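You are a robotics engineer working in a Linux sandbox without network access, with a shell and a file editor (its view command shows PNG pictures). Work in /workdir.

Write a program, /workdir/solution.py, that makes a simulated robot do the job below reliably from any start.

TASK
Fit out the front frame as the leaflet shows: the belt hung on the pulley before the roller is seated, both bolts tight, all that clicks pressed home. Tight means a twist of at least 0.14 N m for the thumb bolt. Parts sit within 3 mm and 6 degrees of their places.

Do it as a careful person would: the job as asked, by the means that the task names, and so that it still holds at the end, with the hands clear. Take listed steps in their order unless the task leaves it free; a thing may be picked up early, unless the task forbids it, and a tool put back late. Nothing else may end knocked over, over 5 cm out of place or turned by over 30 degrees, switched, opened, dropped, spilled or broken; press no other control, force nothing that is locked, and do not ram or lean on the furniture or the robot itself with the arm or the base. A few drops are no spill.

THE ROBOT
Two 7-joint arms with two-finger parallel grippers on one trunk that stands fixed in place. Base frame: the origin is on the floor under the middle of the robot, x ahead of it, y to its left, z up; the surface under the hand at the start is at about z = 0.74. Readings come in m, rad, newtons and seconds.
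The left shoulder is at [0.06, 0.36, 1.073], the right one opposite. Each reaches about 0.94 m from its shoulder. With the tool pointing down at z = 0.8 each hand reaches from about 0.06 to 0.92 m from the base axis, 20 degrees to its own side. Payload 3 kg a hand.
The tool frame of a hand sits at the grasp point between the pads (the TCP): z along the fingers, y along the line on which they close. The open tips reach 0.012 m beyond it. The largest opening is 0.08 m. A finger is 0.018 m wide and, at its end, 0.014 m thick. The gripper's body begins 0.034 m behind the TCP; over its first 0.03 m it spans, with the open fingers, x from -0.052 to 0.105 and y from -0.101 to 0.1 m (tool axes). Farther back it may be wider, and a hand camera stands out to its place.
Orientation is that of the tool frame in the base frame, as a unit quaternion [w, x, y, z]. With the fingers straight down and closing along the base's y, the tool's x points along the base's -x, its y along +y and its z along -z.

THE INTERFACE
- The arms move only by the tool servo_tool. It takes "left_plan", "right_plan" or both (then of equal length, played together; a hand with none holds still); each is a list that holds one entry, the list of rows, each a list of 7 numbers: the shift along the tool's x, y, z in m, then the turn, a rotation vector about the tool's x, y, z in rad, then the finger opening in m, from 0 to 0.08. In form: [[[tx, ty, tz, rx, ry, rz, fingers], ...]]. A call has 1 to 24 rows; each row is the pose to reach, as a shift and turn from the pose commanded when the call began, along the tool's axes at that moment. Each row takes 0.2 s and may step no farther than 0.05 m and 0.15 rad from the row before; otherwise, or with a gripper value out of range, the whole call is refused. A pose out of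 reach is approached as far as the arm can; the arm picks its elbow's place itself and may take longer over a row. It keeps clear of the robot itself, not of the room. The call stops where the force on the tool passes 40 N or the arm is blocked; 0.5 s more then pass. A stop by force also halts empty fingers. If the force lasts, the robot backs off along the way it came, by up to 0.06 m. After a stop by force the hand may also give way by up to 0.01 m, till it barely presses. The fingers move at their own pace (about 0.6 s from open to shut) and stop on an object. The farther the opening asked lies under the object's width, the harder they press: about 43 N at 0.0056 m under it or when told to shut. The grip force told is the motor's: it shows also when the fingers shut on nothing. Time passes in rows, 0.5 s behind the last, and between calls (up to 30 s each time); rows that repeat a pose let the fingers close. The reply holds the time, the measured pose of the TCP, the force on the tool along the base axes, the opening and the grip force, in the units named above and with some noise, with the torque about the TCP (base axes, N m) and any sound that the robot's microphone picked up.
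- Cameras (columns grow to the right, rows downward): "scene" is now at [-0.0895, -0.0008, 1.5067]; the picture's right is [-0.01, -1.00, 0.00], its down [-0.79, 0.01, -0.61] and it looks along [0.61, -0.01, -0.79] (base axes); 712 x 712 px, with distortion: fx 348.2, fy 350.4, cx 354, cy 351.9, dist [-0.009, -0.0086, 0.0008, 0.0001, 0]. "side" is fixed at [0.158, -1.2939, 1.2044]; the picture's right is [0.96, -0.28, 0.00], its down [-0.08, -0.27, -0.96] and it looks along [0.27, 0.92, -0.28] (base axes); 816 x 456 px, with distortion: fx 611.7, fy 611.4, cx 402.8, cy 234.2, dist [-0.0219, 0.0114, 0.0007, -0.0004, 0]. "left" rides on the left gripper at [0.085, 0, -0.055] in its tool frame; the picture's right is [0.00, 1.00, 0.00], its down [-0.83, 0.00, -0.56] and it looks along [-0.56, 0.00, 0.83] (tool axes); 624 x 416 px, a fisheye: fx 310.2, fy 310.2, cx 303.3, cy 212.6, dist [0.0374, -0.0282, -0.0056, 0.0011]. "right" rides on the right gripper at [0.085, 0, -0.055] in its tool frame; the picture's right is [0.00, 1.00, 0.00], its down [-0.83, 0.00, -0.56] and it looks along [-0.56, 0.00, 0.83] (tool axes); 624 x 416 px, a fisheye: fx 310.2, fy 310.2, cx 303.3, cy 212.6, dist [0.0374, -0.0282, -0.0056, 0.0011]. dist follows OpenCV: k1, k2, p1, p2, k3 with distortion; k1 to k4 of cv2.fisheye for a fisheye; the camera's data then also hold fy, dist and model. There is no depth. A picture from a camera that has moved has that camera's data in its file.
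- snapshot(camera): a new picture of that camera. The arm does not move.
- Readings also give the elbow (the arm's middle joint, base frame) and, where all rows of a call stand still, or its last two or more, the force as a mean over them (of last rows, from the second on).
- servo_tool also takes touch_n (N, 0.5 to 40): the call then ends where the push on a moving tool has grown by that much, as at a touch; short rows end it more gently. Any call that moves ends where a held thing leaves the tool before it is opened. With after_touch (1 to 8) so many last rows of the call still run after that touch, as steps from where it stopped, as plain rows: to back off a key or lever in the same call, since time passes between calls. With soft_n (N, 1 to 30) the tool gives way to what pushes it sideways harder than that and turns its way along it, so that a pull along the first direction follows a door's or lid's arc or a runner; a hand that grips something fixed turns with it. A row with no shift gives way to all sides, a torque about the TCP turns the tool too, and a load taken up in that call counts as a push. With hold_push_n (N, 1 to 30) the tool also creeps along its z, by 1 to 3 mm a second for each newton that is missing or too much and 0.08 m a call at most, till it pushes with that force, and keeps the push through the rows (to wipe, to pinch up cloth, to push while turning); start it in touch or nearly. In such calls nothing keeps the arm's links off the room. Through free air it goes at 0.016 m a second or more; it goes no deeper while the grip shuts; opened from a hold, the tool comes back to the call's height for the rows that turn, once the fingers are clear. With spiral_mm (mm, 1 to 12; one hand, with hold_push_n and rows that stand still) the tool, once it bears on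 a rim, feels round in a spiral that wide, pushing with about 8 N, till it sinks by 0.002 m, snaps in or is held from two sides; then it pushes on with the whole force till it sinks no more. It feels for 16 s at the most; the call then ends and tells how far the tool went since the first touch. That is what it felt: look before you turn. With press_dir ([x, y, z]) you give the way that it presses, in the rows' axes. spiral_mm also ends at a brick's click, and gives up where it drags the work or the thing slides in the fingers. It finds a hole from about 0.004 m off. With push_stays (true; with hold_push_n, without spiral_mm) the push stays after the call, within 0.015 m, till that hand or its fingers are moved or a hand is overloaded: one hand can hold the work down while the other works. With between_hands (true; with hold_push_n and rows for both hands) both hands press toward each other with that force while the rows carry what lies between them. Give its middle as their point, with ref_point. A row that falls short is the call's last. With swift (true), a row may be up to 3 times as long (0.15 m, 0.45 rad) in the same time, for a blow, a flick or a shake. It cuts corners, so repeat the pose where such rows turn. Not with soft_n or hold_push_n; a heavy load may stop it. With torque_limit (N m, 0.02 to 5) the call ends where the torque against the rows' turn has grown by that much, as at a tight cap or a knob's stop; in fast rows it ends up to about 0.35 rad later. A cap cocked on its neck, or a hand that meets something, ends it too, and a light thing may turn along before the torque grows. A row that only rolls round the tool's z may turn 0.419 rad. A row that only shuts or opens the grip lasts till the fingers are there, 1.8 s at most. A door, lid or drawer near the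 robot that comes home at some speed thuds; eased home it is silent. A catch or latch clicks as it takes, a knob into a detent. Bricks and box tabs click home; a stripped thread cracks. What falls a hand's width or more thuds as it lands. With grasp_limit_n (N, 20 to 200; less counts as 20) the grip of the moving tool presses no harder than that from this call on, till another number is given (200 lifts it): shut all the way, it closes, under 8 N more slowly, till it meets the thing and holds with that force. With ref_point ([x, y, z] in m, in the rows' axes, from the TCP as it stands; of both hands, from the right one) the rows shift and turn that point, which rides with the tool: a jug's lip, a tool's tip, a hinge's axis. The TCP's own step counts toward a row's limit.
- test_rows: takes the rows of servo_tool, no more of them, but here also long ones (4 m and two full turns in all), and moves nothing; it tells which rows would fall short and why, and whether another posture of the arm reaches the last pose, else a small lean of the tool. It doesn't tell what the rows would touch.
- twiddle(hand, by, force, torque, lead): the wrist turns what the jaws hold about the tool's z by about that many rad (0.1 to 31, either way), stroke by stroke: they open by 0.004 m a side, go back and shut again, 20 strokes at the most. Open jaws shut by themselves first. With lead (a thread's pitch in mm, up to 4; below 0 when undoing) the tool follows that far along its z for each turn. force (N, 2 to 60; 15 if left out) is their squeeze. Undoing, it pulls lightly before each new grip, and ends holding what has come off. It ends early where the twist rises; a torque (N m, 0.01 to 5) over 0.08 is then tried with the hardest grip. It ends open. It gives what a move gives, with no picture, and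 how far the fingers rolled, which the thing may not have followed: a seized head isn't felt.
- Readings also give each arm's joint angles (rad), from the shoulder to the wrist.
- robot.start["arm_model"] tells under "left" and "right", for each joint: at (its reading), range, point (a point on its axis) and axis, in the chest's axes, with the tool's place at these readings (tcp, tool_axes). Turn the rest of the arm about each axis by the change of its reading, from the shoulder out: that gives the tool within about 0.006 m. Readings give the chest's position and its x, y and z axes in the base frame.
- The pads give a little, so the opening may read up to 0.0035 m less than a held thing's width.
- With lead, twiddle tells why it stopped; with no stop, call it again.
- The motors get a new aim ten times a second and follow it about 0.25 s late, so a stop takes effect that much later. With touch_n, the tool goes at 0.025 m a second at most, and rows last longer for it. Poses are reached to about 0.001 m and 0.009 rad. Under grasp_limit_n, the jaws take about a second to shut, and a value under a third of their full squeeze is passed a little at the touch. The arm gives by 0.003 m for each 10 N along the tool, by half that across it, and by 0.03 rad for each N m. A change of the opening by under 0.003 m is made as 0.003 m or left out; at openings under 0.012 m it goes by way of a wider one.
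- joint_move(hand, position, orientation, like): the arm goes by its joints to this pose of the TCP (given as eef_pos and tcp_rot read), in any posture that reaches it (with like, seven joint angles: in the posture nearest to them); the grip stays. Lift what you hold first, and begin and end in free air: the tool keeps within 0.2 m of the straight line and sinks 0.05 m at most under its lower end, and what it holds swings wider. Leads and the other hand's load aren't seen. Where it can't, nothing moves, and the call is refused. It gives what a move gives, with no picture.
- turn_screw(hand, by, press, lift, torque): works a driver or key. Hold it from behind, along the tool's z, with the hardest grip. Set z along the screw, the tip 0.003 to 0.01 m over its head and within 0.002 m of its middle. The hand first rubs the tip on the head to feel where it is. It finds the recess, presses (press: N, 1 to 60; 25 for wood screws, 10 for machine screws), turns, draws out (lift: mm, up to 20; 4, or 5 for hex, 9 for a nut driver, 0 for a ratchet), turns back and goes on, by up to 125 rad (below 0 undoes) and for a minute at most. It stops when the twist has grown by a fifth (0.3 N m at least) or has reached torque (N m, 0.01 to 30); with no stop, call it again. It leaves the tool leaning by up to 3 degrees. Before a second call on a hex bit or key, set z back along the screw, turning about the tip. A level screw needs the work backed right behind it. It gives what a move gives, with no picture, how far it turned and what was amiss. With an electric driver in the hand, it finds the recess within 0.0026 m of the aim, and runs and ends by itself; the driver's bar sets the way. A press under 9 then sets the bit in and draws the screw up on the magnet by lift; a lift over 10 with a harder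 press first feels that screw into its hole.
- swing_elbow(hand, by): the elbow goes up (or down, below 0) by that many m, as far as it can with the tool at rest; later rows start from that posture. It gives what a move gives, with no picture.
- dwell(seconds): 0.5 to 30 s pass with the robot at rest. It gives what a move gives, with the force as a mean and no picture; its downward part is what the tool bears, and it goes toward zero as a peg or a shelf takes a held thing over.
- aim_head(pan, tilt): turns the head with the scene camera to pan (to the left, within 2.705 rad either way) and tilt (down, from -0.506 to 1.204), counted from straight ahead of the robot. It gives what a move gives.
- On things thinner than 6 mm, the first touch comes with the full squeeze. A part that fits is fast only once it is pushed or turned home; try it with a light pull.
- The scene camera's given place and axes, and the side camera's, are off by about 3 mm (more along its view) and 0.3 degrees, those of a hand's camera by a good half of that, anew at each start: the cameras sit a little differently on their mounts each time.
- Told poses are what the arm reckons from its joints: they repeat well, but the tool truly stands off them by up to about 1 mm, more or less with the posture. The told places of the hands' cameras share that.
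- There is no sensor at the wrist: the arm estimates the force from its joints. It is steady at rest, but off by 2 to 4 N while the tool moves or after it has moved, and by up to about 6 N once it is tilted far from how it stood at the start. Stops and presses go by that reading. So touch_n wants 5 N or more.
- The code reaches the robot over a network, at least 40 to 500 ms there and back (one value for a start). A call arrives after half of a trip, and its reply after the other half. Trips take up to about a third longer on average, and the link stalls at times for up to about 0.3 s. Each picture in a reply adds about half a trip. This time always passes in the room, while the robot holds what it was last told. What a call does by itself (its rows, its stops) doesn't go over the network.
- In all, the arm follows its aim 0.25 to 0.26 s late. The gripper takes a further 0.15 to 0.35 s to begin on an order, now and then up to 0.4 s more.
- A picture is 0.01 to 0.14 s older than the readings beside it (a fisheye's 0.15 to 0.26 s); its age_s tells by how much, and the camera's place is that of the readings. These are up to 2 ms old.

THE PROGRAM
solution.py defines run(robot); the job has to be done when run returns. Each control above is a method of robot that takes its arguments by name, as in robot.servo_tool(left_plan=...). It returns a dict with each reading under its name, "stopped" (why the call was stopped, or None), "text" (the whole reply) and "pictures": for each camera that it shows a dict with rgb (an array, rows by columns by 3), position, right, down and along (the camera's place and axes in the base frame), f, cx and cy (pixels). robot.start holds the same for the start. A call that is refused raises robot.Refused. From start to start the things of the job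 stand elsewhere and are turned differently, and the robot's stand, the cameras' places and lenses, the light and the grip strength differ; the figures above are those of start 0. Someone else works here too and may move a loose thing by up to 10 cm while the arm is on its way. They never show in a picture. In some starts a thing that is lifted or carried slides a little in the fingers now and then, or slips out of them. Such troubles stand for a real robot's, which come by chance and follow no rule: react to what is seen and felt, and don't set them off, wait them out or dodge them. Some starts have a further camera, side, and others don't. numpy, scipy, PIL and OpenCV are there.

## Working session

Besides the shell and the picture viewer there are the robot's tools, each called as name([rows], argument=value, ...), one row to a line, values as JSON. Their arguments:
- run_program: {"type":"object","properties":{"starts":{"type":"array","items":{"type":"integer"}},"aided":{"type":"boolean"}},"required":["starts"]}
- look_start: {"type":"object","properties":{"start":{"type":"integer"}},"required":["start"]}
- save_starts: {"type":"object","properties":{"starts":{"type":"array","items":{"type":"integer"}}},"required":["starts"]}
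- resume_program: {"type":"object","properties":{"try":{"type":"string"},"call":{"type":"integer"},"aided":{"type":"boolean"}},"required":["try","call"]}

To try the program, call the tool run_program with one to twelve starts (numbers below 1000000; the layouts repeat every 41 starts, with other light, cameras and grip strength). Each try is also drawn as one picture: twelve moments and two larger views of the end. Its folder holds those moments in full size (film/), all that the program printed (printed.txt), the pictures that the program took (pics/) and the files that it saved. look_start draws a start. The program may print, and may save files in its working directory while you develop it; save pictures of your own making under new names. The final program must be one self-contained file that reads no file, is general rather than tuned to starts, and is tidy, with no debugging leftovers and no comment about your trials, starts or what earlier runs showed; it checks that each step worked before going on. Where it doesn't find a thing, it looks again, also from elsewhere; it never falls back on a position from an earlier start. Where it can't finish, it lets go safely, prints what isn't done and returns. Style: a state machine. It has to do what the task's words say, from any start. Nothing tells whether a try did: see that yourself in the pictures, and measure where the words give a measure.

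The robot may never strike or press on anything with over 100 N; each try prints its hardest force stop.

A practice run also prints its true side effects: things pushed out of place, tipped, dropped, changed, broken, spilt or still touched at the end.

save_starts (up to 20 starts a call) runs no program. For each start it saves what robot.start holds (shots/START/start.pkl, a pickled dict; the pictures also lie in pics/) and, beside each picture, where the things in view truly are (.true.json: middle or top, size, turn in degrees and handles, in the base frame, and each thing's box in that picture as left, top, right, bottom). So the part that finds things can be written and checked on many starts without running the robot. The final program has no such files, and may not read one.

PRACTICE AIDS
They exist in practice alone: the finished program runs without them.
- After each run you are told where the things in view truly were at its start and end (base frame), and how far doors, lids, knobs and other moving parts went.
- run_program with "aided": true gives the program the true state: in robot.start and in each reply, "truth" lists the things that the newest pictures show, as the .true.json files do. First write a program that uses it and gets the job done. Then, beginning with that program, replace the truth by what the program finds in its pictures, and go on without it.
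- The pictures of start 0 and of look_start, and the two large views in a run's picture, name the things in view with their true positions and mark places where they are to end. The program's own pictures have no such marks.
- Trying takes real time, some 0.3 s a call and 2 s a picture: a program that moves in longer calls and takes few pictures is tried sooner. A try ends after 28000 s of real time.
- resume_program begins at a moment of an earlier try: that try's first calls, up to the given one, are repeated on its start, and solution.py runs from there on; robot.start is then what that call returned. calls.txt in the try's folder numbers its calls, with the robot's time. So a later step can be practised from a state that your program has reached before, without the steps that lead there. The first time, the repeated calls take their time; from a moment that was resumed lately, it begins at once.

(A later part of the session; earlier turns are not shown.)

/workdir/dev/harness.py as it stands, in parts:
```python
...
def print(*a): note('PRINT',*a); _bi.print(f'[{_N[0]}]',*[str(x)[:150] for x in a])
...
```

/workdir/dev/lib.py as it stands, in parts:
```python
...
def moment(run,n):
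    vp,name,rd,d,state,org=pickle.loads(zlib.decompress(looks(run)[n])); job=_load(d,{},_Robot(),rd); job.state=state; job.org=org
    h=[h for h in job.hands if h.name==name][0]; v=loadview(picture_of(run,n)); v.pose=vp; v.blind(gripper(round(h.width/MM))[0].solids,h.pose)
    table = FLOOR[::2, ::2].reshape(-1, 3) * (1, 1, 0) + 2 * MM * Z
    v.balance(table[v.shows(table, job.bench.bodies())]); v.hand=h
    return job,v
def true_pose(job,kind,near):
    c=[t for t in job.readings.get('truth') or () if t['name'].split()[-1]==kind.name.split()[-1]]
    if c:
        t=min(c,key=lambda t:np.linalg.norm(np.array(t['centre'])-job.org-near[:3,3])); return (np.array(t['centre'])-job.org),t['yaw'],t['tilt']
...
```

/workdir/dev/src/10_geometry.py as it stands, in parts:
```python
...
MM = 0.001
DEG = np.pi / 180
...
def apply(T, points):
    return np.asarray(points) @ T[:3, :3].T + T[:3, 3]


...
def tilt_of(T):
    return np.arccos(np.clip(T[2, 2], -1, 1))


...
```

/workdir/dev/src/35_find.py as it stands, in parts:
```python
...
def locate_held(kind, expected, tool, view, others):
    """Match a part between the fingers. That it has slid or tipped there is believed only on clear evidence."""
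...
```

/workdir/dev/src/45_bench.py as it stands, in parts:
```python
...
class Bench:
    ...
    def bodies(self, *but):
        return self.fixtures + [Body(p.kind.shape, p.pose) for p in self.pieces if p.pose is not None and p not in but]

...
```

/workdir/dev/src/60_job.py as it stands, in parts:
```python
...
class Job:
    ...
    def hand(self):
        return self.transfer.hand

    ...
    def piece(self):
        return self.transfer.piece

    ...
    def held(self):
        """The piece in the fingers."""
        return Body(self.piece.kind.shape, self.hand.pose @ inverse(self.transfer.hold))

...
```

```bash
cd /workdir/dev; cat > t34.py <<'E'
from lib import *
import lib,re; lib.note=lambda *a:0
for d in sorted(sum([glob.glob(f'/workdir/runs/{r}*') for r in sys.argv[1:]],[])):
    run=os.path.basename(d); n=0
    for l in open(d+'/log.txt'):
        if l.startswith('   #'): n=int(l.split()[0][1:])
        if l.startswith('held'):
            sc=[float(x) for x in re.findall(r'(-?[\d.]+) \[',l)]
            if len(sc)==3 and (sc[1]-sc[0]>.17 or sc[2]-sc[0]>.3):
                try: job,v=moment(run,n)
                except Exception as e: continue
                k=job.piece.kind; E=job.held.pose; tp=true_pose(job,k,E)
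                if tp is None or np.linalg.norm(tp[0]-apply(E,k.shape.centre))>.03: continue
                locate_held(k,E,job.hand.pose,v,job.bench.bodies()); ms=locate_held.dbg
                print(run[:3]+run[9:],n,k.name.split()[-1][:6],'tilt',tp[2],' '.join(f'{m.score-(i>0)*ms[0].score:.2f}/{np.linalg.norm((apply(m.pose,k.shape.centre)-tp[0])[:2])/MM:.1f},{(apply(m.pose,k.shape.centre)-tp[0])[2]/MM:.1f},{tilt_of(m.pose)/DEG:.0f}' for i,m in enumerate(ms)))
E
OMP_NUM_THREADS=1 python t34.py 018 021 029 | sort -k7 | cut -c1-100
```

```text
0217 466 hood tilt 0 1.31/0.6,0.3,0 -0.13/0.4,0.5,0 0.33/2.6,-3.9,12
02920 316 hood tilt 0 1.24/0.8,0.1,0 0.09/0.9,0.1,0 0.24/2.1,-1.9,5
02114 178 wheel tilt 0 1.68/0.6,0.6,0 0.15/1.8,2.3,0 0.20/1.7,2.1,15
02932 980 bumper tilt 0 1.16/2.1,0.6,1 0.15/1.9,-0.0,1 0.24/3.3,-1.7,5
02114 52 capaci tilt 0 1.32/1.1,0.5,0 0.17/0.9,0.2,0 0.17/0.9,0.2,0
02915 355 belt tilt 89 1.52/0.9,-0.6,90 0.18/1.9,-0.5,90 0.18/1.9,-0.5,90
0217 419 wheel tilt 1 1.38/1.8,-1.1,0 0.20/0.5,-0.9,0 0.30/0.1,0.1,15
02915 40 module tilt 0 1.06/1.7,-0.1,0 0.20/2.7,-3.4,0 0.20/2.7,-3.4,0
0218 104 pad tilt 3 1.23/1.7,-0.5,0 0.21/3.8,-2.6,1 0.21/3.8,-2.6,1
02915 71 module tilt 0 1.06/2.3,-0.6,0 0.24/3.4,-4.0,0 0.44/0.3,-5.1,9
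02919 92 pad tilt 0 1.13/2.0,0.0,0 0.26/1.2,-1.0,0 0.26/1.2,-1.0,0
02917 756 bumper tilt 0 0.95/2.7,-0.0,0 0.27/0.3,-1.0,0 0.27/0.3,-1.0,0
0219 89 pad tilt 1 1.15/1.2,-0.2,1 0.29/1.8,-0.3,0 0.29/1.8,-0.3,0
02114 230 hood tilt 0 0.60/1.6,16.4,0 0.29/5.5,11.1,1 0.42/5.4,10.7,26
02919 52 capaci tilt 0 1.36/1.3,0.2,1 0.33/3.1,-2.5,1 0.33/3.1,-2.5,1
0217 540 belt tilt 90 1.23/0.3,0.1,89 0.34/2.8,0.6,90 0.34/2.8,0.6,90
02917 69 capaci tilt 0 1.24/1.1,0.5,0 0.35/2.5,-1.9,0 0.35/2.5,-1.9,0
0218 245 gromme tilt 0 1.18/0.9,0.1,0 0.36/0.4,-3.2,0 0.47/1.0,-2.5,5
02932 277 hood tilt 0 0.98/1.8,-1.2,1 0.37/0.7,-0.3,1 0.48/0.6,-0.5,3
02927 796 bumper tilt 0 0.80/3.4,0.3,0 0.38/0.4,1.3,0 0.52/1.9,2.4,10
02919 72 pad tilt 0 1.17/2.4,-2.0,0 0.39/1.0,0.9,1 0.39/1.5,0.9,4
0218 374 wheel tilt 1 1.18/0.1,2.5,0 0.45/2.0,-1.5,0 0.50/0.5,-0.3,5
02915 48 module tilt 2 0.97/2.2,-1.3,0 0.46/3.4,-3.7,0 0.54/1.0,-4.6,5
0217 118 pad tilt 0 1.05/2.0,-1.6,0 0.48/0.5,0.4,0 0.48/0.5,0.4,0
02927 818 cushio tilt 0 1.09/1.9,-1.3,0 0.51/0.9,-1.3,1 0.68/2.9,4.7,15
02915 92 capaci tilt 0 1.14/1.7,-0.4,0 0.51/1.0,-0.5,0 0.51/1.0,-0.5,0
02920 341 belt tilt 90 1.15/0.9,0.6,90 0.51/2.7,0.5,90 0.51/2.7,0.5,90
02917 236 wheel tilt 1 0.95/2.1,-1.3,0 0.53/1.0,-1.0,0 0.55/0.6,-0.0,5
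02114 246 belt tilt 90 1.07/1.5,-2.4,90 0.55/0.5,-0.5,90 0.55/0.5,-0.5,90
0218 452 belt tilt 90 1.09/2.3,-3.4,90 0.55/0.9,-0.4,90 0.55/0.9,-0.4,90
02920 97 pad tilt 0 0.91/0.2,3.7,0 0.58/3.7,1.8,1 0.58/3.7,1.8,1
0219 410 belt tilt 90 1.03/2.7,-3.0,90 0.60/1.1,-0.3,90 0.60/1.1,-0.3,90
02915 522 bolt tilt 0 0.96/2.4,2.9,0 0.61/0.3,0.9,1 0.61/0.3,0.9,1
0218 855 cushio tilt 0 1.25/2.8,-0.9,0 0.61/0.6,-0.8,0 0.62/1.0,-0.8,4
02915 699 cushio tilt 0 0.92/3.9,-1.2,0 0.78/1.3,-2.6,0 0.91/2.0,4.4,25
0219 337 hood tilt 90 1.10/0.5,-1.9,90 0.84/0.8,0.5,91 0.85/1.1,1.8,85
02927 140 gromme tilt 0 0.88/1.4,-1.7,0 0.96/2.1,-0.0,1 0.96/2.1,-0.0,1
02919 224 gromme tilt 1 0.97/2.3,0.3,0 1.05/0.6,0.8,0 1.13/1.7,0.9,15
```

```bash
cd /workdir/dev; wc -l src/*.py; cat src/60_job.py
```

```text
   325 src/10_geometry.py
   211 src/20_models.py
   274 src/30_vision.py
   269 src/35_find.py
   244 src/40_hand.py
   209 src/45_bench.py
   388 src/50_plan.py
   430 src/60_job.py
  2350 total


# ------------------------------------------------------------------ the job

ATTEMPTS = 20                   # for each step
REPLANS, MOST_HITCHES = 25, 2   # for each transfer
HEAD_AIMS = [(0, 0.9), (0, 0.7), (0.3, 0.8), (-0.3, 0.8)]
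BOLT_TWIST, BOLT_SWEEP, BOLT_WINDINGS = 0.155, 84 * DEG, 22     # N m; one stroke; the most pairs of strokes in one go


class State(Enum):
    ORIENT = auto()
    SEARCH = auto()
    EXAMINE = auto()
    CHOOSE = auto()
    APPROACH = auto()
    GRASP = auto()
    SLIDE = auto()
    REHANG = auto()
    CARRY = auto()
    LOWER = auto()
    THREAD = auto()
    TIGHTEN = auto()
    RELEASE = auto()
    INSPECT = auto()
    PRESS = auto()
    ADVANCE = auto()
    RECOVER = auto()
    FINISH = auto()
    END = auto()


class Job:
    """The state machine. Each state is a method that returns the next state."""

    def __init__(self, robot):
        self.robot, self.readings = robot, dict(robot.start)
        self.bench, self.hands, self.transfer = Bench(), [], Transfer()
        self.roller, self.belt = self.bench.roller, self.bench.belt
        self.steps, self.attempts = list(STEPS), 0
        self.hunt = self.lead = None
        self.holding = self.tight = False

    def run(self, state=State.ORIENT):
        while state is not State.END:
            mark(self, state)  #DBG
            try:
                state = getattr(self, state.name.lower())()
            except (Hindered, self.robot.Refused) as trouble:
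                print(f"{self.kind.name}, {state.name.lower()}: {trouble}")
                state = State.END if state is State.FINISH else State.RECOVER

    @property
    def kind(self):
        return self.steps[0][0]

    @property
    def seat(self):
        return hanging_belt(self.roller.pose) if self.kind is BELT else self.steps[0][1]

    @property
    def hand(self):
        return self.transfer.hand

    @property
    def piece(self):
        return self.transfer.piece

    @property
    def held(self):
        """The piece in the fingers."""
        return Body(self.piece.kind.shape, self.hand.pose @ inverse(self.transfer.hold))

    def clear_for(self, hand):
        for other in self.hands:
            other.back_out()
            if other is not hand and distance_between(other.aim, other.rest) > 30 * MM:
                other.move(*route(other, other.aim, other.rest, self.bench.bodies()))

    def travel(self, hand, end):
        """Bring a hand to a pose, the other one out of its way first."""
        self.clear_for(hand)
        load = [self.transfer.load] if self.holding else []
        hand.move(*route(hand, hand.aim, end, self.bench.bodies(), load), pace=CARRY if load else FAST)

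    def look_from(self, options):
        """A view from the first of some hands and tool poses that can be got to, if any can."""
        bodies = self.bench.bodies()
        for hand, tool in options:
            if room([tool], FULL_OPENING, bodies) > 10 * MM and arm_room(hand, tool, bodies) > 0:
                self.clear_for(hand)
                if hand.reaches(route(hand, hand.aim, tool, bodies)):
                    hand.opening = FULL_OPENING
                    self.travel(hand, tool)
                    return self.bench.look(hand)
        return None

    def look_at(self, piece, tool=None):
        """Match a piece in a view from a tool pose; the roller is looked at from over its end."""
        hand = self.hand
        hand.opening = FULL_OPENING
        self.travel(hand, shifted(OVER_ROLLER_END, piece.pose[:3, 3] * (1, 1, 0)) if piece.kind is ROLLER else tool)
        view = self.bench.look(hand)
        match = locate(piece.kind, piece.pose, [view], self.bench.bodies(piece), 5 * MM)
        note("  seen", p6(inverse(piece.pose) @ match.pose), match.score, match.share)  #DBG
        self.bench.review(view, piece)
        return match

    def within_reach(self, transfer):
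        """Whether the arm can make the whole transfer. If not, the end that is to blame is ruled out."""
        hand, pick, put, bodies = transfer.hand, transfer.pick.way, transfer.put.way, self.bench.bodies(transfer.piece)
        self.clear_for(hand)
        there, over = route(hand, hand.aim, pick[-1], bodies), route(hand, pick[-1], put[-1], bodies, [transfer.load])
        if hand.reaches([*there, pick[0], *over, put[0]]):
            return True
        hand.rule_out(pick[0] if hand.reaches([put[-1], put[0]]) else put[0])
        return False

    def tool_at(self, goal):
        """The tool pose at which the piece, held as it is, stands at a goal, with the least turn."""
        tools = [goal @ turn @ self.transfer.hold for turn in self.piece.kind.turns]
        return min(tools, key=lambda tool: angle_between(tool, self.hand.aim))

    def doubt(self, piece, near=None):
        """Have a close look at how a piece lies, where it is thought to be or near some other pose."""
        piece.pose = piece.pose if near is None else near
        self.lead = piece, apply(piece.pose, piece.kind.shape.painted.centre)
        self.bench.lose(piece)
        return State.EXAMINE

    def set_down(self):
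        """Lower what is held onto whatever is under it, and let go."""
        hand = self.hand
        hand.way_out = [hand.aim]
        hand.feel(shifted(hand.aim, -hand.aim[2, 3] * Z), pace=5 * MM)
        hand.set_fingers(hand.width + 8 * MM)

    # -------------------------------------------------------------- states

    def orient(self):
        """Move the hands out of the head camera's sight, and find the frame and the leaflet with it."""
        self.hands = [Hand(self.robot, side, self.readings, pose(TABLE_HEIGHT * Z)) for side in SIDES]
        for hand in self.hands:
            hand.move(shifted(hand.aim, max(hand.rest[2, 3] - hand.aim[2, 3], 0) * Z), hand.rest)
            hand.easy_joints = hand.joints
        for pan, tilt in HEAD_AIMS:
            view = View(self.robot.snapshot(camera="scene")["pictures"]["scene"])
            camera = Camera(find_frame(view), spread_of((3, 3, 5), 0.3))
            camera.register(view, [])
            note("  frame", p6(camera.bench), view.frame_score)  #DBG
            if view.frame_score > NO_MATCH:
                for hand in self.hands:
                    hand.expect(camera.bench)
                leaflet = nudge(LEAFLET, find_leaflet(view), [view], self.bench.bodies(), 42 * MM, 12 * DEG)
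                self.bench.fixtures.append(Body(LEAFLET_STAND, leaflet))
                note("  leaflet", p6(leaflet))  #DBG
                return State.SEARCH
            self.robot.aim_head(pan=pan, tilt=tilt)
        return State.FINISH

    def search(self):
        """Look for the missing pieces from one more place."""
        self.hunt = self.hunt or Hunt(self.bench)
        view = not self.hunt.over and self.look_from(lookouts(self.hands, self.hunt.spots, self.hunt.worth, self.bench.bodies()))
        if not view:
            self.hunt = None
            self.attempts += 0 if any(piece.kind is self.kind for piece in self.bench.loose) else ATTEMPTS // 2
            return State.CHOOSE
        self.hunt.take(view)
        self.lead = self.hunt.next_lead()
        return State.EXAMINE if self.lead else State.SEARCH

    def examine(self):
        """Look at a place from all round, and find how the piece lies there if it does."""
        (piece, point), views, bodies = self.lead, [], self.bench.bodies()
        for _ in range(3):
            views.append(self.look_from(close_ups(self.hands, point, piece.kind.shape.radius, views, bodies)))
            if not views[-1]:
                return State.SEARCH
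        if piece is self.roller:
            match = locate_roller(views, bodies)
        else:
            match = locate_fallen(piece.kind, point, views, bodies, piece.last, piece.fell)
        note("  examined", piece.kind.name, p6(match.pose), "centre", (apply(match.pose, piece.kind.shape.centre) / MM).round(), "tilt", tilt_of(match.pose) / DEG, match.score, match.share)  #DBG
        if match.score < WEAK_MATCH or match.share < 0.4:
            return State.SEARCH
        piece.pose = match.pose
        if piece is self.roller and self.belt.pose is None and self.belt.last is not None:
            self.steps = [(BELT, None)] * self.belt.fitted + self.steps
            self.belt.fitted = False
            return self.doubt(self.belt, hanging_belt(piece.pose))
        return State.SEARCH

    def choose(self):
        """Plan the next transfer that the step needs."""
        self.attempts, self.transfer = self.attempts + 1, Transfer()
        if self.attempts > ATTEMPTS:
            return State.FINISH
        pieces = [piece for piece in self.bench.loose if piece.kind is self.kind]
        if not pieces or any(not p.sought or p.kind is ROLLER for p in self.bench.missing):
            return State.SEARCH
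        piece = min(pieces, key=lambda p: distance_between(p.pose, self.seat))
        if self.kind is BELT and in_groove(piece.pose, self.seat):
            self.transfer.piece = piece
            return State.ADVANCE
        for _ in range(REPLANS):
            transfer = plan_step(self.hands, self.bench, piece, self.seat)
            if not transfer.hand:
                break
            if self.within_reach(transfer):
                self.transfer = transfer
                return State.APPROACH
        print(f"{self.kind.name}: no way to take it")
        self.attempts += 3
        self.clear_for(None)
        for hand in self.hands:
            hand.relax()
        return self.doubt(piece)

    def approach(self):
        """Go over the piece and see that it still lies as planned."""
        piece, pick = self.piece, self.transfer.pick
        match = self.look_at(piece, pick.way[-1])
        if match.absent:
            self.bench.lose(piece)
        elif match.share > 0.3:
            pick.way = [match.pose @ inverse(piece.pose) @ tool for tool in pick.way]
            self.bench.lay(piece, match.pose)
        if not all(p.sought for p in self.bench.missing):
            return State.SEARCH
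        return State.GRASP if room(pick.way, pick.opening, self.bench.bodies(piece)) > 0.8 * MM else State.CHOOSE

    def grasp(self):
        """Come down round the piece and close on it."""
        hand, piece, transfer = self.hand, self.piece, self.transfer
        way, hand.opening = transfer.pick.way, transfer.pick.opening
        if piece.kind is ROLLER:
            self.travel(hand, way[-1])
        self.bench.lose(piece)
        hand.failed_at.append(way[0])
        if hand.enter(way, 5 * MM):
            raise Hindered("the hand met something on its way down")
        hand.set_fingers(transfer.width - 3 * MM if piece.kind.soft else 0)
        if not hand.grips(transfer.width) or (hand.width > transfer.width + 3 * MM and not transfer.aside):
            raise Hindered(f"the fingers closed to {hand.width / MM:.0f} mm")
        hand.failed_at.pop()
        self.holding = True
        hand.way_out = [*way[:-1], shifted(way[-1], (LIFT - HOVER) * Z)]
        if piece.kind is BELT and round_roller(piece.last, self.roller.pose):
            return State.REHANG
        return State.SLIDE if piece.kind is ROLLER and in_line(piece.last, transfer.goal) else State.CARRY

    def slide(self):
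        """Move the roller along its own length, just off what it rests on."""
        hand, tool = self.hand, self.tool_at(self.transfer.goal)
        hand.move(shifted(hand.aim, 4 * MM * Z), shifted(tool, 4 * MM * Z), tool, pace=5 * MM)
        hand.way_out = [shifted(tool, HOVER * Z)]
        return State.RELEASE

    def rehang(self):
        """Raise the belt till it is evenly round the roller, move it along to the groove and lower it."""
        hand, tool = self.hand, self.transfer.put.way[0]
        rise = apply(self.transfer.goal - self.held.pose, BELT.shape.centre) * (1, 0, 1) + BELT_SAG * Z
        hand.feel(shifted(hand.aim, rise), shifted(tool, BELT_SAG * Z), tool, newtons=2 * TOUCH)
        hand.way_out = [shifted(hand.aim, HOVER * Z)]
        return State.RELEASE

    def carry(self):
        """Bring the piece near its goal, and see how it sits in the fingers."""
        hand, kind, transfer = self.hand, self.piece.kind, self.transfer
        self.travel(hand, transfer.put.way[-1])
        if not hand.grips(transfer.width):
            raise Hindered("it has left the fingers")
        if kind is not ROLLER:
            view = self.bench.look(hand, [self.held])
            transfer.hold = inverse(locate_held(kind, self.held.pose, hand.pose, view, self.bench.bodies()).pose) @ hand.pose
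        tool, planned = self.tool_at(transfer.goal), transfer.put.way[0]
        if not transfer.aside and (angle_between(tool, planned) > 8 * DEG
                                   or room([tool], hand.width, self.bench.bodies()) < -1.5 * MM):
            raise Hindered("it has slid too far in the fingers")
        return State.THREAD if kind is BELT and not transfer.aside else State.LOWER

    def lower(self):
        """Lower the piece till it touches, feel round for its seat if it bears on the rim, and push it in."""
        def on_rim():
            note("  high", (hand.pose[2, 3] - tool[2, 3]) / MM)  #DBG
            return hand.pose[2, 3] - tool[2, 3] > min(kind.rim - 3.5, 9.5) * MM

        hand, kind, transfer = self.hand, self.piece.kind, self.transfer
        tool, dropped_in = self.tool_at(transfer.goal), kind.let_go and not transfer.aside
        above = shifted(tool, (hand.aim - tool)[2, 3] * Z - 6 * MM * Z)
        for radius_mm in 4, 7:
            hand.move(above, pace=SLOW)
            hand.clicked, hand.way_out = False, [shifted(tool, 50 * MM * Z)]
            touched = hand.feel(shifted(tool, 0 if dropped_in else -4 * MM * Z))
            if transfer.aside and kind is not BOLT:
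                return State.RELEASE
            if touched and on_rim() and not hand.feel_round(radius_mm):
                continue
            if not kind.stands:
                hand.push_down(14 if kind is MODULE else FIRM_PUSH)
            if hand.clicked or not on_rim() and np.linalg.norm((hand.pose - tool)[:2, 3]) < 8 * MM:
                return State.TIGHTEN if kind is BOLT and not transfer.aside else State.RELEASE
        raise Hindered("it does not sink into its seat")

    def thread(self):
        """Thread the belt onto the pulley."""
        hand, way = self.hand, belt_way(self.transfer.goal, self.transfer.hold)
        if hand.enter(way, 3 * MM) and distance_between(hand.pose, way[0]) > 5 * MM:
            raise Hindered("it caught on its way")
        hand.way_out = [hand.aim @ pose(-back * MM * Z) for back in (8, 16, 70)]
        return State.RELEASE

    def tighten(self):
        """Turn the bolt in short strokes, which keep the fingers off the roller, until it has twice borne the twist asked."""
        hand, firm = self.hand, 0
        head = apply(self.held.pose if self.holding else self.seat, BOLT.shape.high * Z)
        middle = min((tool_pose(np.r_[head[:2], self.seat[2, 3] + 40 * MM], side * 90 * DEG) for side in SIDES),
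                     key=hand.strain)
        end = middle @ pose(turn=BOLT_SWEEP / 2 * Z)
        if self.holding:
            hand.move(shifted(end, (hand.pose - end)[2, 3] * Z), pace=SLOW)
        else:
            self.travel(hand, shifted(end, 40 * MM * Z))
        hand.set_fingers(self.transfer.width + 7 * MM)
        self.holding, hand.way_out = False, [shifted(end, 50 * MM * Z)]
        self.bench.lay(self.piece, self.seat)
        for _ in range(BOLT_WINDINGS):
            firm += hand.wind(end, BOLT_SWEEP) > BOLT_TWIST
            self.tight = firm == 2
            if self.tight:
                break
        return State.RELEASE

    def release(self):
        hand, piece, transfer = self.hand, self.piece, self.transfer
        hand.set_fingers(transfer.put.opening + max(hand.width - transfer.width, 0) * self.holding)
        self.holding = False
        self.bench.lay(piece, transfer.goal if transfer.aside else self.seat)
        hand.back_out()
        if piece.kind in (BELT, ROLLER):
            return State.INSPECT
        return self.doubt(piece) if transfer.aside else State.ADVANCE if hand.clicked and piece.kind.clicks else State.PRESS

    def inspect(self):
        """See that the roller has stayed where it was put, and then the belt if that has been handled."""
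        roller = self.roller
        match = self.look_at(roller)
        if match.score < FAIR_MATCH:
            return self.doubt(roller)
        astray = distance_between(match.pose, roller.pose) > 0.7 * MM
        self.bench.lay(roller, match.pose)
        if self.piece is not roller:
            return self.doubt(self.piece)
        if self.belt.pose is None and self.kind is BELT:
            return self.doubt(self.belt, self.seat)
        return State.CHOOSE if astray or self.transfer.aside else State.ADVANCE

    def press(self):
        """Press the piece home with the shut fingers; how deep they get tells whether it is seated."""
        hand, kind, top = self.hand, self.kind, apply(self.seat, self.kind.shape.high * Z)
        tool = press_access(hand, top, self.bench.bodies(self.piece)).way[0]
        hand.opening = 0
        self.travel(hand, shifted(tool, (kind.rim + 4) * MM * Z))
        hand.way_out = [shifted(tool, 40 * MM * Z)]
        touched = hand.feel(shifted(tool, -5 * MM * Z))
        note("  top", (hand.pose[2, 3] - tool[2, 3]) / MM)  #DBG
        for newtons in (FIRM_PUSH, HARD_PUSH) if touched and kind is not BOLT else ():
            hand.push_down(newtons)
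            if hand.clicked or not kind.clicks:
                break
        proud = hand.pose[2, 3] - tool[2, 3]
        note("  top", proud / MM)  #DBG
        hand.back_out()
        if kind is BOLT and touched and proud < 10 * MM and not (self.tight and proud < 2 * MM):
            self.attempts += 4
            return State.TIGHTEN if self.attempts <= ATTEMPTS else State.FINISH
        if hand.clicked if kind.clicks else abs(proud) < 2.5 * MM:
            return State.ADVANCE
        print(f"{kind.name}: not home")
        return self.doubt(self.piece)

    def advance(self):
        self.piece.fitted = True
        if len(self.steps) == 1:
            return State.FINISH
        self.steps, self.attempts = self.steps[1:], 0
        for hand in self.hands:
            hand.failed_at = []
        if self.kind is BELT and self.belt.fitted:
            self.belt.fitted = False
            return self.doubt(self.belt)
        return State.CHOOSE

    def recover(self):
        """Set down what is still in the fingers, so as to take it anew; or else open them and start the step again."""
        hand, transfer = self.hand, self.transfer
        self.attempts += 1
        if self.attempts > ATTEMPTS + 2 or not self.bench.found:
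            return State.FINISH
        if self.holding and hand.grips(transfer.width):
            if transfer.aside:
                hand.rule_out(transfer.put.way[0])
            transfer.hitches += 1
            if transfer.hitches <= MOST_HITCHES:
                rest = plan_rest(self.hands, transfer, self.held, self.bench.bodies())
                self.transfer = rest if rest.hand else transfer
                return State.CARRY
            self.set_down()
        if self.holding:
            self.piece.last, self.piece.fell, self.holding = self.held.pose, True, False
        if hand and self.piece.pose is None:
            hand.set_fingers(transfer.pick.opening)
            if self.piece is self.roller:
                return self.doubt(self.roller, blend(self.roller.last, blend(CRADLE, ROLLER_SEAT, 0.5), 0.6))
        return State.CHOOSE

    def finish(self):
        """Say what is left, set down what is held, and take the hands clear."""
        left = [piece.kind.name for piece in self.bench.pieces if not piece.fitted]
        print("Not done: " + ", ".join(left) if left else "All parts are fitted.")
        if self.holding:
            self.set_down()
        if self.bench.found:
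            self.clear_for(None)
        return State.END


def run(robot):
    Job(robot).run()
```

```bash
cd /workdir/dev; cat src/40_hand.py src/45_bench.py
```

```text
# ------------------------------------------------------------------ arms

DOWN = pose(turn=np.pi * Y)
FULL_OPENING = 80 * MM
FAST, CARRY, SLOW, CREEP = 45 * MM, 30 * MM, 10 * MM, 2 * MM    # the longest row of a move
TOUCH, FIRM_PUSH, HARD_PUSH = 8, 27, 35    # N


class Hindered(Exception):
    """Something did not go as it was meant to."""


def tool_pose(place, yaw=0.0, lean=0.0):
    """The tool pointing down, then leaning so that the fingers point ahead, then turned by yaw."""
    return pose(place, yaw * Z) @ pose(turn=-lean * Y) @ DOWN


class Hand:
    """One arm with its gripper and its camera. Poses are in the bench axes unless they are called told."""

    def __init__(self, robot, side, readings, bench):
        self.robot, self.side, self.readings = robot, side, readings
        self.name = "left" if side == LEFT else "right"
        self.told_shoulder = np.add(readings["chest position"], readings["arm_model"][self.name]["point"][0])
        self.told_aim, self.arrivals, self.opening = self.told, 1, FULL_OPENING
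        self.failed_at, self.way_out, self.clicked, self.easy_joints = [], [], False, self.joints
        self.field = View(readings["pictures"][self.name])
        self.field.blind(gripper(80)[0].solids, self.told)
        self.lens = inverse(self.told) @ self.field.told
        self.expect(bench)

    def expect(self, bench):
        """Start from a rough pose of the bench, which the hand's own pictures then refine."""
        self.base, self.camera = inverse(bench), Camera(bench, spread_of((1.5, 1.5, 3), 0.2))

    @property
    def told(self):
        w, x, y, z = self.readings[self.name + "_tcp_rot"]
        return pose(self.readings[self.name + "_eef_pos"], Rotation.from_quat([x, y, z, w]).as_rotvec())

    @property
    def pose(self):
        return self.base @ self.told

    @property
    def aim(self):
        """The pose last commanded, from which the next rows count."""
        return self.base @ self.told_aim

    @property
    def shoulder(self):
        return apply(self.base, self.told_shoulder)

    @property
    def width(self):
        return self.readings[self.name + "_width"]

    @property
    def torque(self):
        """The torque on the tool about the vertical."""
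        return self.readings[self.name + "_wrist_torque"][2]

    @property
    def joints(self):
        return list(self.readings[self.name + "_joint angles"])

    @property
    def rest(self):
        """Where the hand waits, high up on its own side."""
        return tool_pose(self.shoulder + (0.44, 0.28 * self.side, 0.02))

    def posture(self, T):
        """A pose as the arm sees it: bearing, distance and height from the shoulder, then the tool's swing
        off plumb and its yaw, both counted from that bearing."""
        x, y, z = T[:3, 3] - self.shoulder
        bearing = np.arctan2(y, x)
        facing = pose(turn=-bearing * Z) @ T
        tilt = swing(-Z, facing[:3, 2])
        level = pose(turn=-tilt) @ facing @ DOWN
        middle = -45 * DEG * self.side
        yaw = (np.arctan2(level[1, 0], level[0, 0]) - middle + np.pi) % (2 * np.pi) - np.pi + middle
        return np.r_[bearing, np.hypot(x, y), z, tilt, yaw]

    def between(self, A, B, shares):
        """Poses on the way from A to B, curving round the shoulder and turning as the wrist allows."""
        start, end = self.posture(A), self.posture(B)
        return [pose(self.shoulder, p[0] * Z) @ pose((p[1], 0, p[2]), p[3:6]) @ pose(turn=p[6] * Z) @ DOWN
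                for p in start + np.outer(shares, end - start)]

    def limbs(self, T):
        """Where the wrist's joints and the forearm may be with the tool at a pose, as the elbow swings either way."""
        flange = apply(T, -0.207 * Z)
        ahead = unit((flange - self.shoulder) * (1, 1, 0))
        left = unit(np.cross(ahead, T[:3, 2]))
        back, forearm = np.cross(left, T[:3, 2]), 0.04 * Z - 0.09 * ahead
        cos, sin = np.array([[1, 0.7, 0.7], [0, 0.7, -0.7]])[..., None]
        wrists, hinges = flange + 0.088 * (cos * back + sin * left), cos * left - sin * back
        return np.vstack([flange, wrists, wrists + 0.085 * hinges, wrists + 0.06 * hinges + forearm, wrists + 2 * forearm,
                          apply(T, -0.26 * Z)])

    def strain(self, T):
        """How near a pose takes the arm to the ends of its stretch and of its wrist's turn: 1 at an end."""
        flange, wrist = self.limbs(T)[:2] - self.shoulder
        bearing, *_, yaw = self.posture(T)
        turn = yaw + bearing - np.arctan2(flange[1], flange[0]) + 45 * DEG * self.side
        return max(abs(np.linalg.norm(wrist) - 0.465) / 0.24, abs(turn) / (150 * DEG))

    def plan(self, poses, openings=None):
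        """Rows for these poses. Their rotation vectors run on without a jump past half a turn."""
        rows, last = [], np.zeros(3)
        for step, opening in zip(inverse(self.aim) @ np.array(poses), openings or itertools.repeat(self.opening)):
            turn = rotvec(step)
            last = min(turn, turn - 2 * np.pi * unit(turn), key=lambda way: np.linalg.norm(way - last))
            rows.append(np.r_[step[:3, 3], last, opening].tolist())
        return {self.name + "_plan": [rows]}

    def reaches(self, targets):
        """Whether the arm can pass through all these poses in turn."""
        legs, poses = list(itertools.pairwise([self.aim, *targets])), []
        lengths = np.array([np.linalg.norm(self.posture(A) - self.posture(B)) for A, B in legs])
        for (A, B), count in zip(legs, 1 + lengths // max(0.3, lengths.sum() / (24 - len(legs)))):
            poses += self.between(A, B, np.arange(1, count + 1) / count)
        try:
            return "short" not in self.robot.test_rows(**self.plan(poses))["text"]
        except self.robot.Refused:
            return False

    def rule_out(self, tool):
        """Avoid a pose from now on, like one at which the hand has failed twice."""
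        self.failed_at += [tool, tool]

    def call(self, control, **arguments):
        reply = getattr(self.robot, control)(**arguments)
        self.readings.update(reply)
        self.clicked |= any(line.startswith("heard") and ("snap" in line or "click" in line) for line in reply["text"].splitlines())
        return reply

    def glide(self, A, B, pace):
        """Row poses from A to B that set off and arrive gently."""
        marks = self.between(A, B, np.linspace(0, 1, 9))
        rows = 8 * max(max(distance_between(a, b) / pace, angle_between(a, b) / 0.135) for a, b in zip(marks, marks[1:]))
        steps = np.convolve(np.ones(1 + int(rows)), np.ones(3 if pace > SLOW and rows > 1 else 2))
        return self.between(A, B, np.cumsum(steps) / steps.sum())

    def forget_aim(self):
        """After the arm has moved by itself, only its reading tells what is commanded."""
        self.told_aim, self.arrivals = self.told, 0

    def follow(self, poses, openings=None, **options):
        """Play row poses until they end or the robot stops them. Returns why it stopped, if it did."""
        for first in range(0, len(poses), 22):
            rows = poses[first:first + 22]
            reply = self.call("servo_tool", **self.plan(rows + 2 * rows[-1:], openings), **options)
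            start, self.told_aim = self.told_aim, inverse(self.base) @ rows[-1]
            if "on the row's line" in reply["text"]:
                way, gone = (T[:3, 3] - start[:3, 3] for T in (self.told_aim, self.told))
                self.told_aim = blend(start, self.told_aim, gone @ way / max(way @ way, 1e-9))
            elif "measured one" in reply["text"]:
                self.forget_aim()
            elif "out of reach" in reply["text"]:
                self.forget_aim()
                return "the arm fell short"
            if reply["stopped"]:
                return reply["stopped"]
        return None

    def through(self, targets, pace):
        return [T for A, B in zip((self.aim, *targets), targets) for T in self.glide(A, B, pace)]

    def move(self, *targets, pace=FAST):
        """Go through free air. Each arrival also refines what is known of the commanded pose."""
        stopped = self.follow(self.through(targets, pace))
        if stopped or distance_between(self.aim, self.pose) > 8 * MM or angle_between(self.aim, self.pose) > 3 * DEG:
            self.forget_aim()
            raise Hindered(stopped or "the arm did not arrive")
        self.arrivals += 1
        self.told_aim = blend(self.told_aim, self.told, max(1 / self.arrivals, 0.2))

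    def enter(self, way, pace):
        """Feel along a way from its last pose to its first. Returns whether something was met."""
        self.way_out = way
        return self.feel(*way[::-1], pace=pace)

    def back_out(self):
        """Leave a tight place, from wherever on the way in the hand has got to."""
        way, self.way_out = self.way_out, []
        if way:
            left = distance_between(self.aim, way[-1]) - 1 * MM
            self.move(*[T for T in way[:-1] if distance_between(T, way[-1]) < left], way[-1], pace=SLOW)

    def relax(self):
        """At rest, go back to the arm's easy posture, from which all poses may be tried afresh."""
        self.failed_at = []
        self.call("joint_move", hand=self.name, position=list(self.readings[self.name + "_eef_pos"]),
                  orientation=list(self.readings[self.name + "_tcp_rot"]), like=self.easy_joints)
        self.forget_aim()

    def feel(self, *targets, newtons=TOUCH, pace=CREEP):
        """Go through the targets until the push has grown by so much. Returns whether it has."""
        stopped = self.follow(self.through(targets, pace), touch_n=newtons)
        if stopped and "the force on the tool" not in stopped:
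            raise Hindered(stopped)
        return bool(stopped)

    def feel_round(self, radius_mm):
        """Bear down lightly and circle until what is held sinks in. Returns whether it has."""
        reply = self.call("servo_tool", **self.plan([self.aim] * 8), hold_push_n=12, spiral_mm=radius_mm,
                          press_dir=(-self.aim[2, :3]).tolist())
        self.forget_aim()
        return bool(reply["stopped"])

    def push_down(self, newtons):
        self.feel(shifted(self.aim, -19 * MM * Z), newtons=newtons, pace=1 * MM)

    def wind(self, end, sweep):
        """Turn what stands between the fingers by two strokes that finish at a pose. Returns the twist that it
        bears at last, which the arm is rid of as the fingers open."""
        if distance_between(self.aim, end) + angle_between(self.aim, end) > 1e-4:
            self.follow(self.through([end], SLOW))
        back = [end @ pose(turn=-angle * Z) for angle in np.linspace(0, sweep, 5)]
        stopped = self.follow(2 * [*back, *back[::-1], end], 2 * (5 * [self.opening] + 6 * [0]) + [0, 0])
        loaded = self.torque
        self.set_fingers(self.opening)
        note("  twist", loaded - self.torque)  #DBG
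        return 0 if stopped else loaded - self.torque

    def set_fingers(self, opening):
        """Open or close, and wait for it. Soft things give at first, which ends the wait early."""
        self.opening = np.clip(opening, 0, FULL_OPENING)
        if self.follow([self.aim] * 4):
            self.follow([self.aim] * 4)

    def grips(self, width):
        """Whether the fingers bear on something that is at least about this wide."""
        return self.width > max(width - 5.5 * MM, 0.6 * MM) and self.readings[self.name + "_finger_force"] > 1.5

    def look(self, others):
        """A picture whose place is taken from the frame's edges in it."""
        view = View(self.call("snapshot", camera=self.name)["pictures"][self.name])
        view.blind(gripper(round(self.width / MM))[0].solids, view.told @ inverse(self.lens @ self.camera.mount))
        self.base = self.camera.register(view, others)
        return view


# ------------------------------------------------------------------ what is known of the bench

@dataclass(eq=False)
class Piece:
    """One part. It has no pose while it is in a hand or not found."""
    kind: Kind
    pose: np.ndarray = None
    fitted: bool = False
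    last: np.ndarray = None     # where it was last known
    fell: bool = False
    sought: bool = False


class Bench:
    """The things on the table, and ways for a hand among them."""

    def __init__(self):
        self.fixtures = [Body(shape, ORIGIN) for shape in (FRAME, STANDS, NEXT_JOB, TABLE)]
        self.belt, self.roller = Piece(BELT), Piece(ROLLER)
        self.pieces = [Piece(kind) for kind, _ in STEPS if kind not in (BELT, ROLLER)] + [self.belt, self.roller]

    @property
    def found(self):
        return self.fixtures[-1].shape is LEAFLET_STAND

    def bodies(self, *but):
        return self.fixtures + [Body(p.kind.shape, p.pose) for p in self.pieces if p.pose is not None and p not in but]

    def look(self, hand, held=()):
        bodies = [*self.bodies(), *held]
        view = hand.look(bodies[1:])
        table = FLOOR[::2, ::2].reshape(-1, 3) * (1, 1, 0) + 2 * MM * Z
        view.balance(table[view.shows(table, bodies)])
        return view

    @property
    def missing(self):
        return [piece for piece in self.pieces if piece.pose is None and not piece.fitted]

    @property
    def loose(self):
        return [piece for piece in self.pieces if piece.pose is not None and not piece.fitted]

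    def lose(self, piece):
        piece.last, piece.pose, piece.fell, piece.sought = piece.pose, None, False, False
        if piece is self.roller and self.belt.pose is not None and round_roller(self.belt.pose, piece.last):
            self.lose(self.belt)

    def lay(self, piece, place):
        piece.pose = place
        if piece is self.roller and self.belt.fitted:
            self.belt.pose = hanging_belt(place)

    def discover(self, views, least):
        """Give the missing pieces that should be upright the best matches that the views hold for them."""
        def standing():
            return [piece for piece in self.missing if not piece.fell and (piece.last is None or tilt_of(piece.last) < 20 * DEG)]

        for piece in standing():
            for stand in (stand for stand in piece.kind.stands if fits(piece.kind, stand, self.bodies())):
                match = locate(piece.kind, stand, views, self.bodies(), 3 * MM)
                note("  stand", piece.kind.name, p6(match.pose), match.score, match.share)  #DBG
                if piece.pose is None and match.score > least - 0.35 and match.share > 0.25:
                    piece.pose = match.pose
        while standing():
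            wanted, matches = Counter(piece.kind for piece in standing()), []
            for kind, count in wanted.items():
                for match in candidates(kind, views, self.bodies()):
                    matches.append((match, kind))
                    count -= match.score > CLEAR_MATCH
                    if not count:
                        break
            for match, kind in sorted(matches, key=lambda found: -found[0].score):
                piece = next((piece for piece in standing() if piece.kind is kind), None)
                note("  match", kind.name, p6(match.pose), match.score, match.share, piece is not None) if match.score > 0.6 else 0  #DBG
                if piece and match.score > least and match.share > 0.25 and fits(kind, match.pose, self.bodies()):
                    piece.pose = match.pose
            if len(standing()) == wanted.total():
                break

    def review(self, view, but=None):
        """Forget the places of loose pieces that are no longer there."""
        for piece in self.loose:
            if piece is not but and np.linalg.norm(piece.pose[:3, 3] - view.eye) < SIGHT_RANGE:
                sights = sights_of(Body(piece.kind.shape, piece.pose), [view], self.bodies(piece), piece.kind.paint)
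                steps = ticks(3 * MM, 1 * MM)
                match = judged(sights, best_shift(sights, piece.pose, grid(steps, steps, 0))[0])
                note("  review", piece.kind.name, p6(piece.pose), match.score, match.share) if match.share > 0.6 and match.score < 0.9 else 0  #DBG
                if match.share > 0.6 and match.score < NO_MATCH:
                    self.lose(piece)


class Hunt:
    """One search for the missing pieces: the views so far, and how much each spot is still worth a look."""

    MOST_LOOKS = 14

    def __init__(self, bench):
        self.bench, self.views, self.followed = bench, [], []
        self.spots = FLOOR[1::3, 1::3].reshape(-1, 3) + 12 * MM * Z
        self.worth = np.full(len(self.spots), 0.01)
        for piece in bench.missing:
            piece.sought = True
            self.worth += self.odds(piece, self.spots)
        self.worth /= self.worth.sum()

    @staticmethod
    def odds(piece, spots):
        if piece.last is None:
            return np.where(spots[..., 0] < 0.24, 1, 0.2) * (spots[..., 2] < 20 * MM)
        return np.exp(-(np.linalg.norm((spots - apply(piece.last, piece.kind.shape.painted.centre))[..., :2], axis=-1) / 0.12) ** 2)

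    @property
    def over(self):
        return not self.bench.missing or len(self.views) == self.MOST_LOOKS

    def take(self, view):
        self.views.append(view)
        self.bench.review(view)
        near = np.linalg.norm(self.spots - view.eye, axis=1) < SIGHT_RANGE
        self.worth[near & view.shows(self.spots, self.bench.bodies())] *= 0.15
        note("  search", len(self.views), self.worth.sum(), [p.kind.name for p in self.bench.missing][:5])  #DBG
        if self.worth.sum() < 0.2:
            self.bench.discover(self.views, FAIR_MATCH)

    def next_lead(self):
        """A missing piece and the place most worth a close look for it, if there is one. A cue that has misled counts less."""
        leads = []
        for piece in self.bench.missing:
            if self.worth.sum() < 0.3 and (piece.last is not None or len(self.views) > self.MOST_LOOKS / 2):
                followed = [(cue, point) for kind, cue, point in self.followed if kind is piece.kind]
                for clarity, cue, point in likely_points(piece.kind, self.views, self.bench.bodies()):
                    clarity *= 0.5 + 0.5 * self.odds(piece, point)
                    if clarity > 0.8 / (1 + len(self.views)) and all(np.linalg.norm(point - old) > 20 * MM for _, old in followed):
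                        leads.append((clarity * 0.85 ** sum(old is cue for old, _ in followed), piece, cue, point))
        note("  leads", [(round(float(s), 2), (p / MM).round().tolist()) for s, *_, p in sorted(leads, key=itemgetter(0))[::-1][:3]])  #DBG
        if not leads:
            return None
        _, piece, cue, point = max(leads, key=itemgetter(0))
        self.followed.append((piece.kind, cue, point))
        return piece, point


def fits(kind, place, bodies):
    """Whether a part could be at this pose without reaching into something else."""
    core = 0.7 * kind.shape.painted.skin + 0.3 * kind.shape.painted.centre
    return gaps(apply(place, core), bodies, 1 * MM).min() > -1 * MM


def room(poses, opening, bodies, load=()):
    """The least gap that the hand and what it holds keep from the bodies at these poses. That of the hand's
    body counts a third."""
    fingers, rest = gripper(round(opening / MM))
    near = gaps(apply_each(poses, np.vstack([fingers.skin, *load])), bodies, 12 * MM)
    return min(near.min(), gaps(apply_each(poses, rest.skin), bodies, 36 * MM).min() / 3)


def arm_room(hand, tool, bodies):
    """The least gap that the wrist and the forearm keep from the bodies."""
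    return gaps(hand.limbs(tool), bodies, 100 * MM).min() - 58 * MM


def route(hand, start, end, bodies, load=()):
    """Poses that lead from start to end, like a string drawn taut over what lies between them."""
    def least_lift(T):
        for lift in np.arange(0, 0.36, 0.02):
            if room([shifted(T, lift * Z)], hand.opening, bodies, load) > 10 * MM and arm_room(hand, shifted(T, lift * Z), bodies) > 0:
                return lift
        raise Hindered("no free way for the hand")

    count = 2 + int(distance_between(start, end) / (20 * MM) + angle_between(start, end) / (12 * DEG))
    marks = hand.between(start, end, np.linspace(0, 1, count))
    lifts, bends = maximum_filter1d([least_lift(T) for T in marks], 3), [0]
    while bends[-1] < count - 1:
        k = bends[-1]
        bends.append(max(range(k + 1, count), key=lambda j: (lifts[j] - lifts[k] - 2 * MM) / (j - k)))
    return [*[shifted(marks[k], lifts[k] * Z) for k in bends if lifts[k]], end]


def lookouts(hands, spots, worth, bodies):
    """Hands and tool poses to look from, first those that would show the most worth of the spots."""
    options = []
    for eye in grid(np.arange(-0.33, 0.3, 0.1), ticks(0.45, 0.1125), 0.25):
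        open_to = np.linalg.norm(spots - eye, axis=1) < SIGHT_RANGE
        open_to[open_to] = ~hidden(eye, spots[open_to], bodies)
        for hand, yaw, lean in itertools.product(hands, np.arange(0, 360, 45) * DEG, (0, -25 * DEG)):
            tool = tool_pose(eye, yaw, lean) @ pose(-hand.lens[:3, 3])
            if open_to.any() and eye[1] * hand.side > -0.15 and hand.strain(tool) < 0.92:
                hand.field.pose = tool @ hand.lens
                gain = worth[open_to] @ hand.field.shows(spots[open_to], [])
                effort = np.linalg.norm(hand.posture(tool) - hand.posture(hand.aim))
                options.append((gain / (1 + 0.1 * effort), hand, tool))
    return [option[1:] for option in sorted(options, key=itemgetter(0), reverse=True)]


def close_ups(hands, point, size, views, bodies):
    """Hands and tool poses for a close look at a point, first those that add the most to the views so far."""
    around, options = point + grid((-8, 8), (-8, 8), (0, 8)) * MM, []
    for hand, yaw, lean, away in itertools.product(hands, np.arange(0, 360, 20) * DEG, (-12 * DEG, 10 * DEG), (0.13, 0.19)):
        away += min(size, 0.1)
        tool = tool_pose(point, yaw, lean) @ pose(-apply(hand.lens, away * Z))
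        if hand.strain(tool) < 0.95:
            eye = apply(tool, hand.lens[:3, 3])
            novelty = min([np.linalg.norm(unit(eye - point) - unit(view.eye - point)) for view in views], default=1 - lean)
            effort = distance_between(tool, hand.aim) + 0.1 * angle_between(tool, hand.aim)
            options.append(((1.1 - hidden(eye, around, bodies).mean()) * novelty / away / (2 + effort), hand, tool))
    return [option[1:] for option in sorted(options, key=itemgetter(0), reverse=True)]
```

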